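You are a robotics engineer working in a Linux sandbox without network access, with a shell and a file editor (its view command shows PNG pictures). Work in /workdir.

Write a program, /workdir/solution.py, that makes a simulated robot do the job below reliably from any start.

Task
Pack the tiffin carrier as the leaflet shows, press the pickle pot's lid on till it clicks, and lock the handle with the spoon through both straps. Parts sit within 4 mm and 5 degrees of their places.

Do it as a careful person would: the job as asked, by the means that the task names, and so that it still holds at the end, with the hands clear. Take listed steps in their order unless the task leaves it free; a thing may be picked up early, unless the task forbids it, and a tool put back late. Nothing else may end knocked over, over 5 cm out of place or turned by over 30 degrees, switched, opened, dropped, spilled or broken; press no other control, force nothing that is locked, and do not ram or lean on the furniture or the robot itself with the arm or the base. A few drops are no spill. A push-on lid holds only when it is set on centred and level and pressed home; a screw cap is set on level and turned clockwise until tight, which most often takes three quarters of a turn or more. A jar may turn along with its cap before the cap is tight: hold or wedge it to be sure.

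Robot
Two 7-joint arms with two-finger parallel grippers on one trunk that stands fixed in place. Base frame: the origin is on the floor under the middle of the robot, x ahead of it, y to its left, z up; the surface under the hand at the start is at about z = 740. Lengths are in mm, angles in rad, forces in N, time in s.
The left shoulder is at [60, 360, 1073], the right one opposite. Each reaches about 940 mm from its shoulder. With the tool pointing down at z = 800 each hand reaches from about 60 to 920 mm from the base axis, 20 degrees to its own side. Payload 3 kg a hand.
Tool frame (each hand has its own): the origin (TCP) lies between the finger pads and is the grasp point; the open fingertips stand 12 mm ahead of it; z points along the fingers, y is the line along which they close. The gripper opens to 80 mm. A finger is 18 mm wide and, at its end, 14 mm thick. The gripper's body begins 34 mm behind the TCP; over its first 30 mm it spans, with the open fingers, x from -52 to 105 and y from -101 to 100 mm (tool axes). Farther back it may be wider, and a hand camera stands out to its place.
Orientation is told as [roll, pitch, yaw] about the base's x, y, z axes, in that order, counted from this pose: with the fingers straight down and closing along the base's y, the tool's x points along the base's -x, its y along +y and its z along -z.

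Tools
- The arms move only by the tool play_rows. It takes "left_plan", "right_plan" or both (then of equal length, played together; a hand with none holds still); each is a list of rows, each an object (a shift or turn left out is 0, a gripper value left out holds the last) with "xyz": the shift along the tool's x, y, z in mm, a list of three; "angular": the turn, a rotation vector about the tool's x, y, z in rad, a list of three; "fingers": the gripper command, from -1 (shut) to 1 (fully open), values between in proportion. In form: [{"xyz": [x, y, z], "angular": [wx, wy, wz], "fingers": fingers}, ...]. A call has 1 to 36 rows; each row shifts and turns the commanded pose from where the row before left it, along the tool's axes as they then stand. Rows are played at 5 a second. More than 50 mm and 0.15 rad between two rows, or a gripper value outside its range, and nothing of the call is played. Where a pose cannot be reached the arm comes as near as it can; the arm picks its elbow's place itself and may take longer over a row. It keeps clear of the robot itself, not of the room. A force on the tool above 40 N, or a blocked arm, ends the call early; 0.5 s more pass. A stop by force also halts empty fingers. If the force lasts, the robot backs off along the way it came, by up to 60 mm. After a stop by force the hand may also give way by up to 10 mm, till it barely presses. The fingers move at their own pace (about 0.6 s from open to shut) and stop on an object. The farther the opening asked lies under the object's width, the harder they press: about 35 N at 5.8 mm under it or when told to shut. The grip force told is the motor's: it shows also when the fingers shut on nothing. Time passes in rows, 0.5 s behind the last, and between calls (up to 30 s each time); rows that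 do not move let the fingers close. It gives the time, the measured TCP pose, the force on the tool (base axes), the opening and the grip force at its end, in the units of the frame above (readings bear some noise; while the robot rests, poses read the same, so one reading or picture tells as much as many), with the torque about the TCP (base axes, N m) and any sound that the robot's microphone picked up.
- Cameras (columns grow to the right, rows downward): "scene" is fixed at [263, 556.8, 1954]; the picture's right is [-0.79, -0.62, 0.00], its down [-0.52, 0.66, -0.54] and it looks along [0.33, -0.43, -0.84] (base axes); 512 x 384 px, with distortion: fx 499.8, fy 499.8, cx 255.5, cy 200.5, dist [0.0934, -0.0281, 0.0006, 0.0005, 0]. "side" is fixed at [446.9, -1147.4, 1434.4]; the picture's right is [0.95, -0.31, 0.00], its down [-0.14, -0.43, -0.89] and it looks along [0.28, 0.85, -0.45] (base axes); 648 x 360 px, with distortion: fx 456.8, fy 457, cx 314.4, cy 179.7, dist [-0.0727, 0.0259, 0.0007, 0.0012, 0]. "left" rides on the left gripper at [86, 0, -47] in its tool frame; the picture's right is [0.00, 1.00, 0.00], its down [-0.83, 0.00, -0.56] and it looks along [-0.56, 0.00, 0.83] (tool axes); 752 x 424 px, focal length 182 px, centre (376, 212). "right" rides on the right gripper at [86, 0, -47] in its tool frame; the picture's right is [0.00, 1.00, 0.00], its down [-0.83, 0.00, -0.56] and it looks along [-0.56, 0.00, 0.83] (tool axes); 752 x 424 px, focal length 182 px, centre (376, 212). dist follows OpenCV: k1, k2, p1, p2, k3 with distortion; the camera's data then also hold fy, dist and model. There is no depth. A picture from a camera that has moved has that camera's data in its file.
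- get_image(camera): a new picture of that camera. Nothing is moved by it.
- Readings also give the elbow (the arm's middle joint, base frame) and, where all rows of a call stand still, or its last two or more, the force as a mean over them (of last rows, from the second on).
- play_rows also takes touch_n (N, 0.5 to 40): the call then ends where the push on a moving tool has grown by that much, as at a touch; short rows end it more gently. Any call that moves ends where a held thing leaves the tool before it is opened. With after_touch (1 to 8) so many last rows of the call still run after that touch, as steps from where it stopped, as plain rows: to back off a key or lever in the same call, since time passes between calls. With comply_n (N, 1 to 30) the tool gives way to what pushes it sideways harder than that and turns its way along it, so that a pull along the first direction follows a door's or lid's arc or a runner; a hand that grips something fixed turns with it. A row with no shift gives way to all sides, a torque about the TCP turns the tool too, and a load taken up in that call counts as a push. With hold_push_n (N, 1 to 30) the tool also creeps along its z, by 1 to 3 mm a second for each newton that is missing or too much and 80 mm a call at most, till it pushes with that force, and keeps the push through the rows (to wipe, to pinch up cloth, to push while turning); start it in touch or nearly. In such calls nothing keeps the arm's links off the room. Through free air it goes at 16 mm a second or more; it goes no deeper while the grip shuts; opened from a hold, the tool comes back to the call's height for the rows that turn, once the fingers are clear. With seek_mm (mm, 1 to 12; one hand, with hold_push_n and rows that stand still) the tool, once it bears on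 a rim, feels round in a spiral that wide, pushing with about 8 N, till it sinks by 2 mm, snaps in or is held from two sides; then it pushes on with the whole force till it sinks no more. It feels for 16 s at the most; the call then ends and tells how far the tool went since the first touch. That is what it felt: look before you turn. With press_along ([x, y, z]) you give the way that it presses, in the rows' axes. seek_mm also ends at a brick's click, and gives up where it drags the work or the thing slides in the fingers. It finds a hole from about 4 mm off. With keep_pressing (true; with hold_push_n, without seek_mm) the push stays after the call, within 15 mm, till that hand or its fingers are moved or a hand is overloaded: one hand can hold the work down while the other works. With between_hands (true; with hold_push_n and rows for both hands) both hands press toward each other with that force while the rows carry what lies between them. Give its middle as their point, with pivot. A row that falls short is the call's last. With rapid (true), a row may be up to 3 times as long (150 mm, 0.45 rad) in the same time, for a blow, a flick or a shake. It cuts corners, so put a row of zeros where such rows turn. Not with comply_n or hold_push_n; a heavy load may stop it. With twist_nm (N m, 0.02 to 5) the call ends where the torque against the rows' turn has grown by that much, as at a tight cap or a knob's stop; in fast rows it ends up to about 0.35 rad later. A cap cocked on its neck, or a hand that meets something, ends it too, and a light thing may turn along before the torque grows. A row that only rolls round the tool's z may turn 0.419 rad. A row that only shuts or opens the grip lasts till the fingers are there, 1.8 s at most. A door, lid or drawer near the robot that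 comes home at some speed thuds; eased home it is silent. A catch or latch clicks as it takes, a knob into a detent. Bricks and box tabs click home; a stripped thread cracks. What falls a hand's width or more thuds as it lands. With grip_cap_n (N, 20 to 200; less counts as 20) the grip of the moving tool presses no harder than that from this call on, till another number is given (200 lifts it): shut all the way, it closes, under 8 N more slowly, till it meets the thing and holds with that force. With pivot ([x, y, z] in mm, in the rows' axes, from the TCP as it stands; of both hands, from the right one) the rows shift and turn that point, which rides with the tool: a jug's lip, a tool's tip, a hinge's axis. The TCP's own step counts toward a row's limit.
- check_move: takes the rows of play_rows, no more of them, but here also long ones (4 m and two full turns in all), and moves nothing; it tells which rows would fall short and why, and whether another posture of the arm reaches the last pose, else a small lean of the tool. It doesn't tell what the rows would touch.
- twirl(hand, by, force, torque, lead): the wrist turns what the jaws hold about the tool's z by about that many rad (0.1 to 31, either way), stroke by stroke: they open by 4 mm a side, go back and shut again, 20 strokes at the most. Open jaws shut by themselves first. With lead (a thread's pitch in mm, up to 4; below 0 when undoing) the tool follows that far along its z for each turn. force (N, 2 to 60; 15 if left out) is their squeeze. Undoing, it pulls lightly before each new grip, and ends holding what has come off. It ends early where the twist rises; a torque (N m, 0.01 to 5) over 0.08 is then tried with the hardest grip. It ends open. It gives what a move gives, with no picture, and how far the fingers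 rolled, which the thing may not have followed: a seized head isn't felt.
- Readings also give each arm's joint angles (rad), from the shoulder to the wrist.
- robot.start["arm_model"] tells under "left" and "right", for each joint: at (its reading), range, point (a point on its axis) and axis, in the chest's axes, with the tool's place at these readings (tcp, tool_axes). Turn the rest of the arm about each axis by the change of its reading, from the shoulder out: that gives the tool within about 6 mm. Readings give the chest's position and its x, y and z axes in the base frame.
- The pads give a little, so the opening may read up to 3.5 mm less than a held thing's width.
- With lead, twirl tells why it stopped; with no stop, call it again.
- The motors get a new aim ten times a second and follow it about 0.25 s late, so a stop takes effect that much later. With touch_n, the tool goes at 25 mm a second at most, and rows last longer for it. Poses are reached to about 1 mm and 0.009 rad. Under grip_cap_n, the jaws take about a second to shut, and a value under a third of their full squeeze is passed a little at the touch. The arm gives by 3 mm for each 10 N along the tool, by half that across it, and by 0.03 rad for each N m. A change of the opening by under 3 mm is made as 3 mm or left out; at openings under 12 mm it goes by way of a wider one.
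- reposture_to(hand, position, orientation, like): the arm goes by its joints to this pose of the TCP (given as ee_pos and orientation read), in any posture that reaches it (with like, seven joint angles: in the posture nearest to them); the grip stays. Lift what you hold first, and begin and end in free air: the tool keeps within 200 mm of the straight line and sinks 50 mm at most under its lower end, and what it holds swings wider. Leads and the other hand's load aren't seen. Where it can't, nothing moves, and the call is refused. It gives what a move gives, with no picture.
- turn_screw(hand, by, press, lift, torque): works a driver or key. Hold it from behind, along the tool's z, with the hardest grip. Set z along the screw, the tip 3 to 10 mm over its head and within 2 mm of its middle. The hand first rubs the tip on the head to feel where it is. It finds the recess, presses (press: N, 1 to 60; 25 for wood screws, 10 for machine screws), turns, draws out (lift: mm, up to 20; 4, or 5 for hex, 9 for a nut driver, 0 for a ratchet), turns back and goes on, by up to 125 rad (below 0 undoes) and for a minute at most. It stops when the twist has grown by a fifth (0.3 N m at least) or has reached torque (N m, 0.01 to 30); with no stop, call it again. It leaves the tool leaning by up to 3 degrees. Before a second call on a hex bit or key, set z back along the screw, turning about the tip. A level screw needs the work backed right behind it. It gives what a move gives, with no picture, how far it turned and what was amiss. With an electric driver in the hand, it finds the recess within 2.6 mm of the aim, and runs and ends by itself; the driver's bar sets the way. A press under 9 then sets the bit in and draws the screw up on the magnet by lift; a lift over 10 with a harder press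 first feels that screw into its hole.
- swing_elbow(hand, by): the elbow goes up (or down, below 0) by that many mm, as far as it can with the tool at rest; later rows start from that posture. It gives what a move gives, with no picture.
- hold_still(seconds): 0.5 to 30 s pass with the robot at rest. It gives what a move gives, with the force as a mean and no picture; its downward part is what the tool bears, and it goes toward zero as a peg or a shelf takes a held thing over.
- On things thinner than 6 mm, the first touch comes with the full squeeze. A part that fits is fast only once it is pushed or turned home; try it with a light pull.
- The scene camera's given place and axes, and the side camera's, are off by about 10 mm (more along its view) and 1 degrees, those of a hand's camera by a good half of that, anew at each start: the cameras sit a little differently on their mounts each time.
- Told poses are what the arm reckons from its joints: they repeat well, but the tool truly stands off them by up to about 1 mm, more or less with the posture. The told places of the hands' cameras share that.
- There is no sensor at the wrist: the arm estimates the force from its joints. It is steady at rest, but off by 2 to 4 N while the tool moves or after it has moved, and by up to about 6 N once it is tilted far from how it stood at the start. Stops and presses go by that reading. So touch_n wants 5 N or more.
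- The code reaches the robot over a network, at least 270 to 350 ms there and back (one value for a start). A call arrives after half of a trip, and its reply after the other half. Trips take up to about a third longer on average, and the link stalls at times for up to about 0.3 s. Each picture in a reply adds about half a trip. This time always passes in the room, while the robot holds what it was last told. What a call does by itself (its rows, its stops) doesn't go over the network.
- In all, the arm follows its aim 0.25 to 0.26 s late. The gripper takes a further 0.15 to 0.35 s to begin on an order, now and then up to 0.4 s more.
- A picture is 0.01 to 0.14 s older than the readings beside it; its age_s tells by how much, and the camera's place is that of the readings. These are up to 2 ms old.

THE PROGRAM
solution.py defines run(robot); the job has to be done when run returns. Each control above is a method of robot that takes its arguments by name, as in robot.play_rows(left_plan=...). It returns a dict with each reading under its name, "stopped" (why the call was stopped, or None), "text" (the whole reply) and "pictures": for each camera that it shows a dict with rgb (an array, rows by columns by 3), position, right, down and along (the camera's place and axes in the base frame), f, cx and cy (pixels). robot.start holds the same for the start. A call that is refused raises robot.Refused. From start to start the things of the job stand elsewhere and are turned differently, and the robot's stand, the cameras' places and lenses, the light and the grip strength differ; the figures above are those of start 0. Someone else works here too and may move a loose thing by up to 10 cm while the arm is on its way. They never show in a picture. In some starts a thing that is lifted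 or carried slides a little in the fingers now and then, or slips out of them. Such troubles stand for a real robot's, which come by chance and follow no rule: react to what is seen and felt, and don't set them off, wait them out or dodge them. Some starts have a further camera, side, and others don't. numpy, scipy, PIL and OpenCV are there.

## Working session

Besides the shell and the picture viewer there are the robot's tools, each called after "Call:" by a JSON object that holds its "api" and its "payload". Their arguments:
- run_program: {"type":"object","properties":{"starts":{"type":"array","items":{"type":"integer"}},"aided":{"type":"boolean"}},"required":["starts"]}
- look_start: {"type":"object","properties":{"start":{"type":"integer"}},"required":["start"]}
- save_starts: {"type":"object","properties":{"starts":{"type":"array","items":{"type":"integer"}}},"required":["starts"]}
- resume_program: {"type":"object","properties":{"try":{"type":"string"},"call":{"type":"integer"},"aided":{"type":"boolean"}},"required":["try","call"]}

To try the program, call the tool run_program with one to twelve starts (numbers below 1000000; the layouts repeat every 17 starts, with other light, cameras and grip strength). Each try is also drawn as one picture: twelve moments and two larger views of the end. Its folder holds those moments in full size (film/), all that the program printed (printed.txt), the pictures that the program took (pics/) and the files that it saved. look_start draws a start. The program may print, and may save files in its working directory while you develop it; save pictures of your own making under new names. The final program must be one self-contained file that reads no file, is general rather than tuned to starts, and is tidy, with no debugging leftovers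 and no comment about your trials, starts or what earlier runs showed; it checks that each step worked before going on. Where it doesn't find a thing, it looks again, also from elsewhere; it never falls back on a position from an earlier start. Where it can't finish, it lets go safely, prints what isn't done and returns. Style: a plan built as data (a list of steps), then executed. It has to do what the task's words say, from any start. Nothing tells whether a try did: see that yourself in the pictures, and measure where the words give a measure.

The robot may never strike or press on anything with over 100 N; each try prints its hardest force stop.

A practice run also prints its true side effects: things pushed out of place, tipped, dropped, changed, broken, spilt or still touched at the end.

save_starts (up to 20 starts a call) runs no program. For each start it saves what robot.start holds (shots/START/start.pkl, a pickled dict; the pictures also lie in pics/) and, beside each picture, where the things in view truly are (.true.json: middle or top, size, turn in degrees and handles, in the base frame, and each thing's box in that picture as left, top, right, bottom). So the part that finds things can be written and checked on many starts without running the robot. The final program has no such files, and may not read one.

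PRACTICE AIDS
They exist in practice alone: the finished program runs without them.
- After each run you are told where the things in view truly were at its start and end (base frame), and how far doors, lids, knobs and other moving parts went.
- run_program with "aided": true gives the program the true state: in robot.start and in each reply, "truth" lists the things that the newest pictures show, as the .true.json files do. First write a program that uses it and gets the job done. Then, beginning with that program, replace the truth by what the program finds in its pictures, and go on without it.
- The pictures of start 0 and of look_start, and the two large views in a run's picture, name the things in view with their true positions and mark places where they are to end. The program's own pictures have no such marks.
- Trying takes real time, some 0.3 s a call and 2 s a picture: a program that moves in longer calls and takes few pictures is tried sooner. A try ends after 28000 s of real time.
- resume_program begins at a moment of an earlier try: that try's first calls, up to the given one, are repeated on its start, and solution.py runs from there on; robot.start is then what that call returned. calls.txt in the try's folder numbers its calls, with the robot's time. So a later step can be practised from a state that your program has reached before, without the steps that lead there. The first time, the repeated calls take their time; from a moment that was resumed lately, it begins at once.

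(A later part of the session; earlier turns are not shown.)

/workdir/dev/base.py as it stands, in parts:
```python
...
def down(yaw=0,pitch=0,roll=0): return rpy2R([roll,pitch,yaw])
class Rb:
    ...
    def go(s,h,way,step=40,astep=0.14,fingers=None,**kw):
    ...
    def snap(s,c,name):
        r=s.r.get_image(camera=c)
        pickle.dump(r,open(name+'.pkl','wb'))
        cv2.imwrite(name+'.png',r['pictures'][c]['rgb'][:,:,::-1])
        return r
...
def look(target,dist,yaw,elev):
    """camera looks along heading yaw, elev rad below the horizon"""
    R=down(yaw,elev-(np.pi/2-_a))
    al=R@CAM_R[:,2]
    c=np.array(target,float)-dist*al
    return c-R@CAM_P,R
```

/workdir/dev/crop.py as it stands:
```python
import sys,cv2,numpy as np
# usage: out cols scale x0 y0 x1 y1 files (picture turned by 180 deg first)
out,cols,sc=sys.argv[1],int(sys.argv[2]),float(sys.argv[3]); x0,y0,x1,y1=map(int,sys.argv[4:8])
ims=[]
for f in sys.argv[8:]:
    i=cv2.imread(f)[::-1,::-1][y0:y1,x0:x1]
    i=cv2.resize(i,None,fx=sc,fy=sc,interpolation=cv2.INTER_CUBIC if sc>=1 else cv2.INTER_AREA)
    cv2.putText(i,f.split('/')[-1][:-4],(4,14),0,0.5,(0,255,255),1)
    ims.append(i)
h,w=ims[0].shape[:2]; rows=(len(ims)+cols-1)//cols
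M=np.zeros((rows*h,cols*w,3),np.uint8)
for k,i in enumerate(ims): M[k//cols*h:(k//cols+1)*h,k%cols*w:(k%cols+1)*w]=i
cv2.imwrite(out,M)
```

View /workdir/view/a.png

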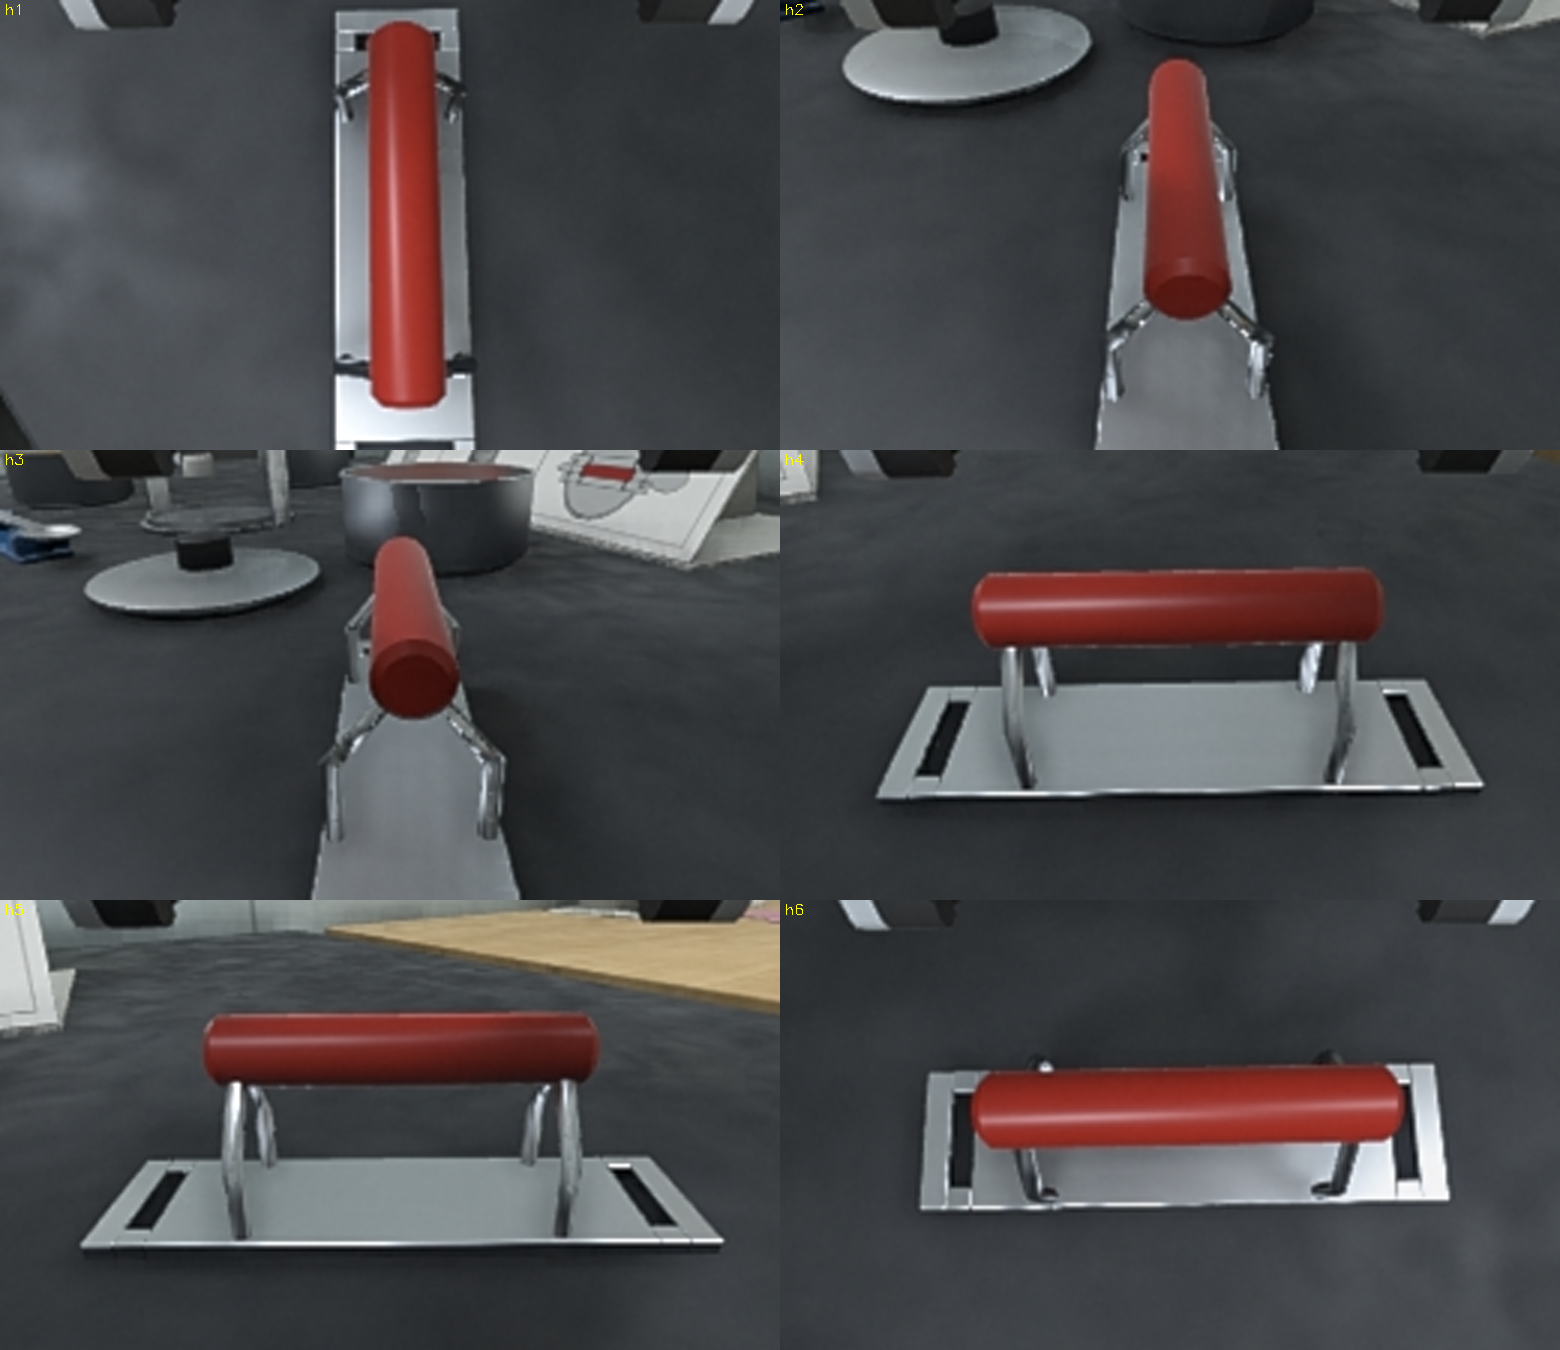

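View /workdir/view/b.png

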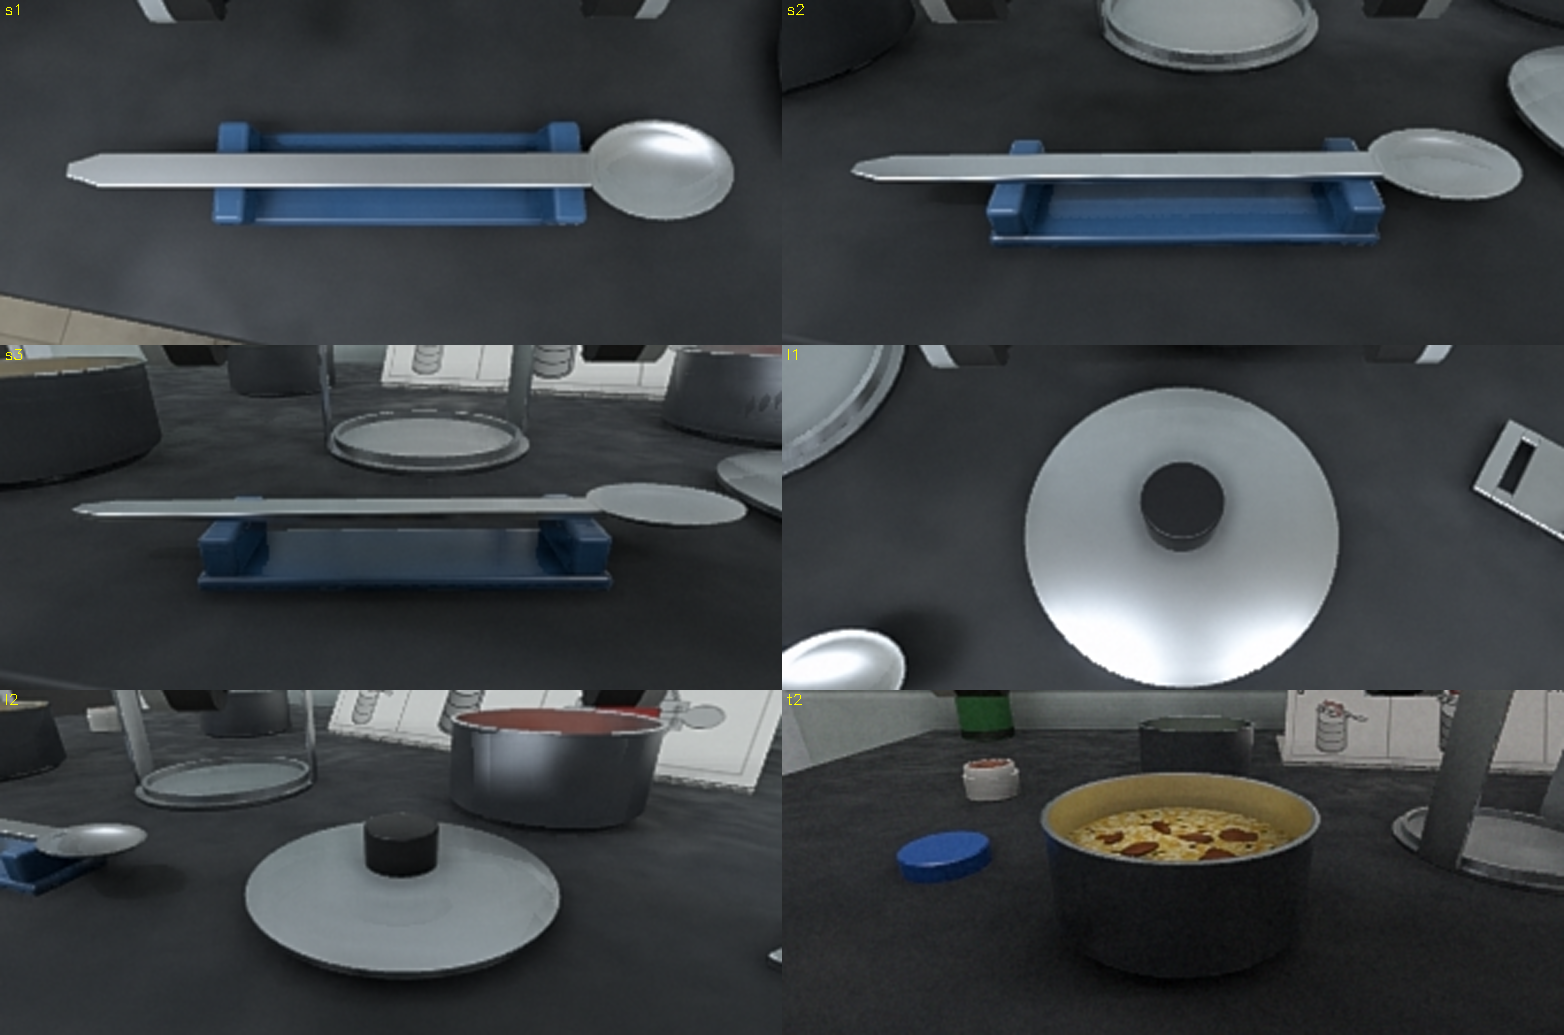

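```bash
cd /workdir; python3 dev/crop.py view/a.png 3 2 246 130 506 424 runs/004_start7/f{1,2,3,4,5,6}.png
python3 dev/crop.py view/b.png 3 2.6 276 140 476 290 runs/004_start7/{p1,p2,p3,t1,t3}.png
```

```text
(no output)
```

View /workdir/view/a.png

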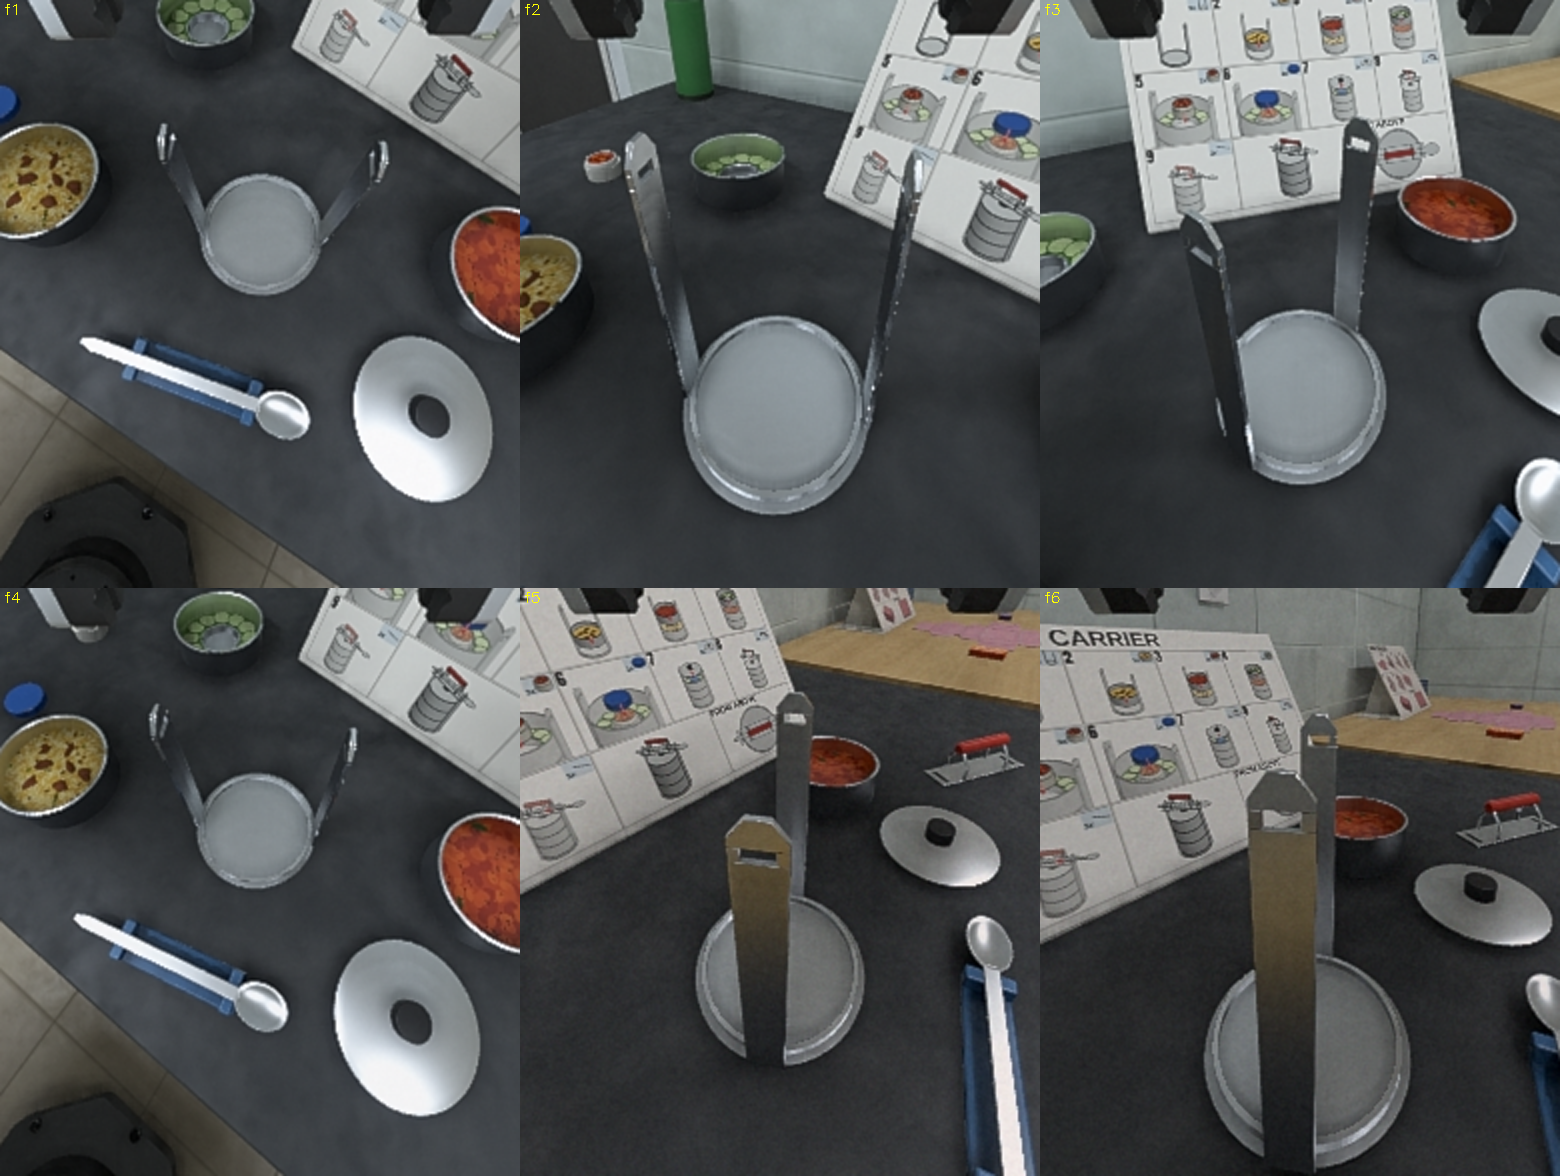

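View /workdir/view/b.png

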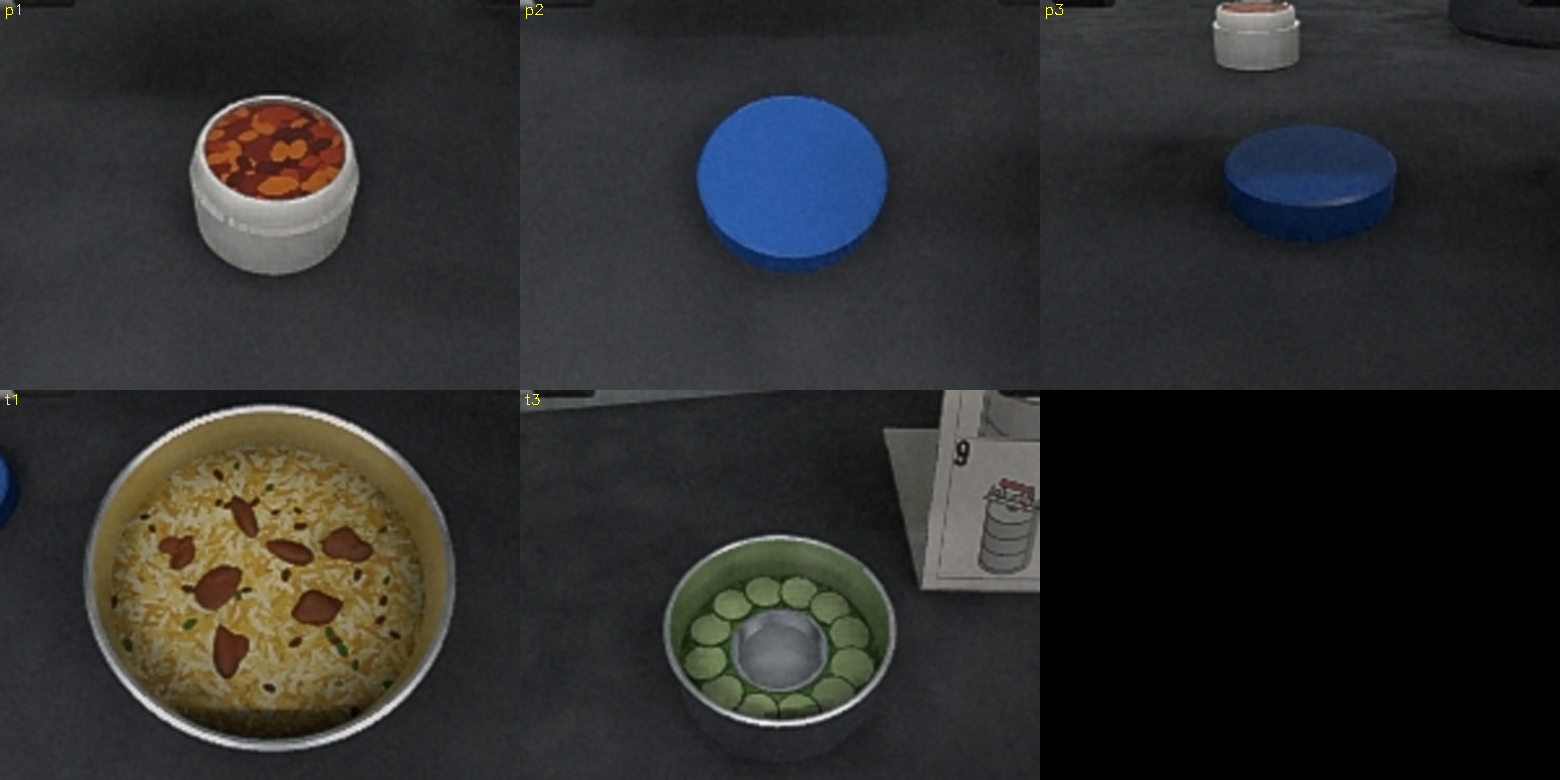

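```bash
cd /workdir; cat dev/base.py > solution.py; cat >> solution.py <<'E'
def run(robot):
    b=Rb(robot)
    D=np.radians
    T=np.array([520,120,1000.])
    b.go('left',[(T,down())])
    def v(name,t,dist,yaw,el):
        p,R=look(t,dist,D(yaw),D(el))
        b.go('right',[(p,R)]); b.snap('right',name)
    b.go('right',[([520,-250,1050],down(D(90),-0.5))])
    v('g1',T+[0,0,70],330,90,0)
    b.go('left',[(T,down(D(-45)))]); b.snap('right','g2')
    b.go('left',[(T,down(D(-90)))]); b.snap('right','g3')
    b.go('left',[(T,down(D(45)))]); b.snap('right','g4')
    b.go('left',[(T,down(D(90)))]); b.snap('right','g5')
    b.go('left',[(T+[0,0,70],down(0,0,D(-90)))]); b.snap('right','g6')
    b.go('left',[(T+[0,0,70],down(0,0,D(-90)))]*5,fingers=-1); b.snap('right','g7')
    b.snap('left','g8')
    b.snap('side','g9')
E
```

```text
(no output)
```

Call:
{"api": "run_program", "payload": {"starts": [7]}}

```text
start 7: the program ran to its end; ended at 28 s after 18 calls; force stops 0; side effects: none; picture: runs/005_start7/film.png
truly, at the start (base frame, mm): tiffin frame middle [730.0, 1.0, 837.0], turned -57.0 degrees; chicken rice tin middle [658.0, 214.0, 766.0], turned -37.0 degrees; curry tin middle [790.0, -207.0, 766.0], turned 178.0 degrees; salad tin middle [919.0, 189.0, 766.0], turned -147.0 degrees; pickle pot middle [846.0, 370.0, 754.0], turned 6.0 degrees; tiffin lid middle [653.0, -184.0, 754.0], turned 3.0 degrees; tiffin handle middle [639.0, -367.0, 765.0], turned 53.0 degrees; tiffin spoon middle [584.0, -2.0, 759.0], turned -79.0 degrees; pickle pot lid middle [709.0, 347.0, 746.0], turned 91.0 degrees; spoon rest middle [584.0, -2.0, 749.0], turned -79.0 degrees; leaflet middle [1010.0, -138.0, 873.0], turned -101.0 degrees
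truly, at the end (base frame, mm): tiffin frame middle [730.0, 1.0, 837.0], turned -57.0 degrees; chicken rice tin middle [658.0, 214.0, 766.0], turned -37.0 degrees; curry tin middle [790.0, -207.0, 766.0], turned 178.0 degrees; salad tin middle [919.0, 189.0, 766.0], turned -147.0 degrees; pickle pot middle [846.0, 370.0, 754.0], turned 6.0 degrees; tiffin lid middle [653.0, -184.0, 754.0], turned 3.0 degrees; tiffin handle middle [639.0, -367.0, 765.0], turned 53.0 degrees; tiffin spoon middle [584.0, -2.0, 759.0], turned -79.0 degrees; pickle pot lid middle [709.0, 347.0, 746.0], turned 91.0 degrees; spoon rest middle [584.0, -2.0, 749.0], turned -79.0 degrees
left at [520.2 119.3 999.6] err [ 0.2 -0.7 -0.4] [0.002 0.    0.002] F [-0.7, 1.1, 0.5] t 1.9 pics []
right at [ 519.9 -250.6 1050.5] err [-0.1 -0.6  0.5] [-0.001 -0.006 -0.   ] F [0.0, -1.4, -0.3] t 5.1 pics []
right at [ 520.5 -122.  1114.2] err [ 0.5  0.8 -0.5] [0.    0.003 0.002] F [-0.7, -1.4, -0.9] t 7.0 pics []
left at [ 520.2  119.7 1000.2] err [ 0.2 -0.3  0.2] [ 0.001  0.001 -0.002] F [-1.7, 0.2, -0.6] t 9.5 pics []
left at [ 520.2  119.8 1000.2] err [ 0.2 -0.2  0.2] [ 0.002  0.002 -0.003] F [-0.5, 0.4, -0.6] t 12.0 pics []
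left at [ 520.5  120.3 1000.3] err [0.5 0.3 0.3] [ 0.001 -0.001  0.007] F [0.8, 0.0, 0.1] t 16.8 pics []
left at [ 519.1  120.1 1000.5] err [-0.9  0.1  0.5] [-0.003 -0.     0.002] F [-0.5, 1.2, -0.2] t 19.3 pics []
left at [ 520.2  119.9 1069.7] err [ 0.2 -0.1 -0.3] [-0.001 -0.002 -0.005] F [-2.1, 1.0, 0.0] t 23.6 pics []
left at [ 519.9  120.  1070. ] err [-0.1  0.   0. ] [-0.002 -0.003  0.002] F [-1.5, 0.0, 0.5] t 26.0 pics []
```

```bash
cd /workdir; python3 dev/crop.py view/a.png 3 2.4 266 110 486 310 runs/005_start7/g{1,2,3,4,5,7}.png
```

```text
(no output)
```

View /workdir/view/a.png

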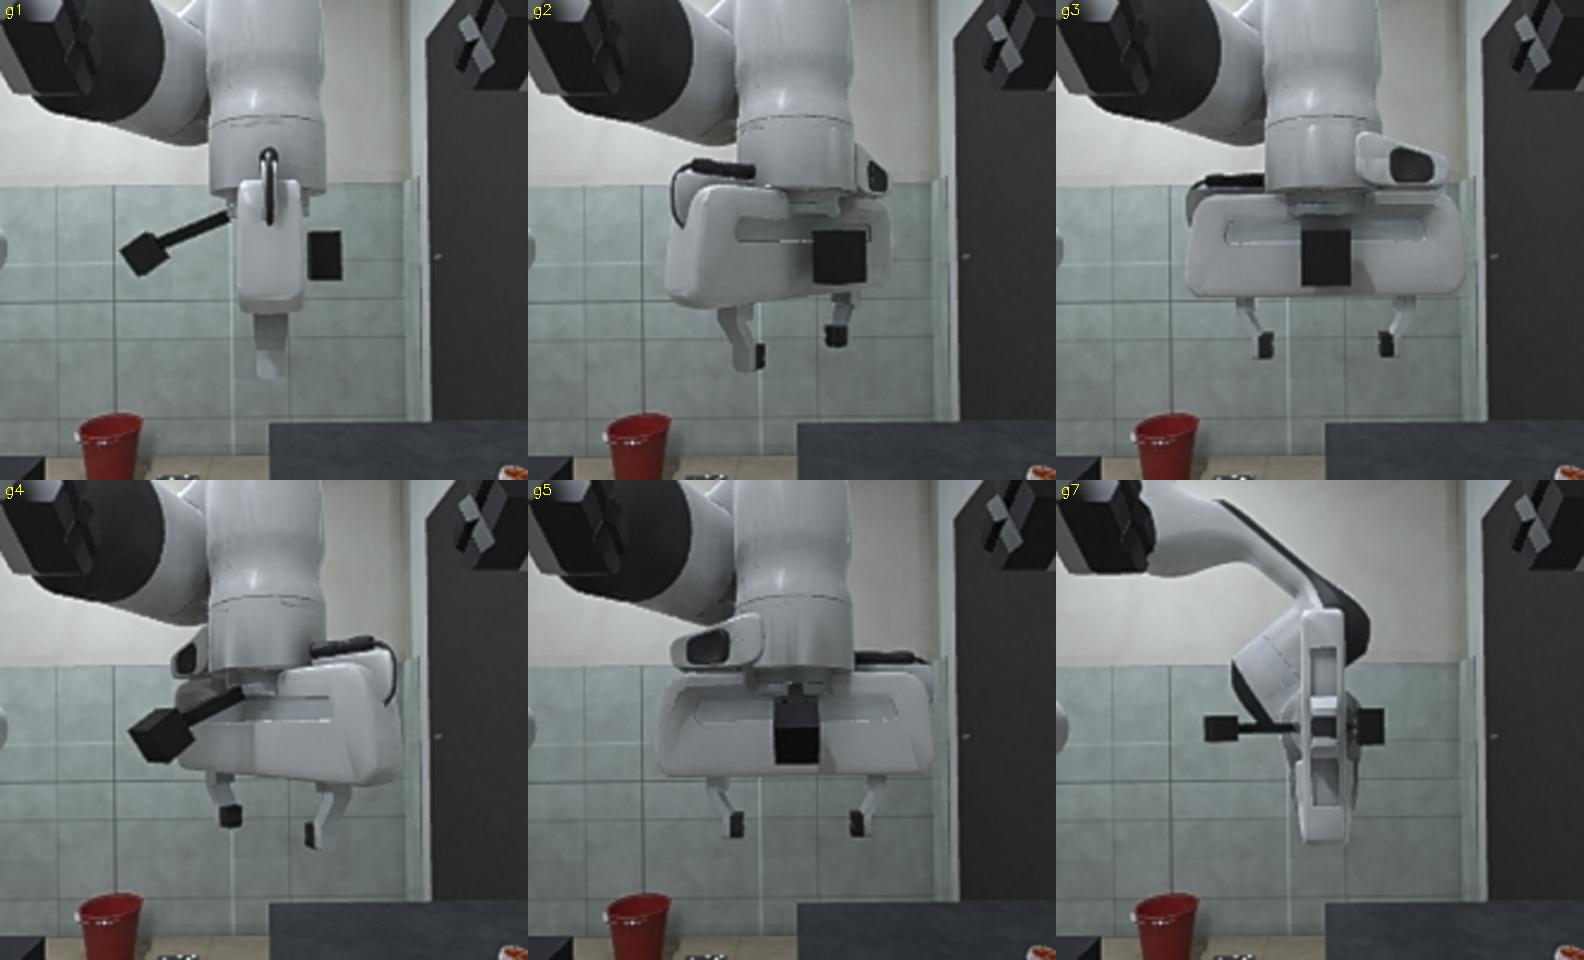

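```bash
cd /workdir; cat dev/base.py > solution.py; cat >> solution.py <<'E'
def run(robot):
    b=Rb(robot)
    D=np.radians
    data=[]
    def snap(h):
        r=robot.get_image(camera=h)
        data.append((h,{k:v for k,v in b.last.items() if k not in('pictures','truth')},r['pictures'][h]))
    b.go('right',[([450,-450,1100],down())])
    for h,s in (('left',1),('right',-1)):
        for (x,y,z,yaw,pit,rol) in [(600,200,1080,0,0,0),(700,250,1020,-60,0,0),(650,100,1030,0,20,0),(640,230,1020,60,0,0),(560,300,1020,0,-20,0),(680,330,1020,0,10,-25),(660,120,1040,0,10,25),(700,200,1030,-90,20,0)]:
            b.go(h,[([x,s*y,z],down(D(s*yaw),D(pit),D(s*rol)))]); snap(h)
        p,R=np.array([450,s*450,1100]),down(0,D(25))
        b.go(h,[(p,R)]); snap(h)
        for f in (0,-1,1):
            b.go(h,[(p,R)]*6,fingers=f); snap(h)
    pickle.dump(data,open('cal.pkl','wb'))
E
```

```text
(no output)
```

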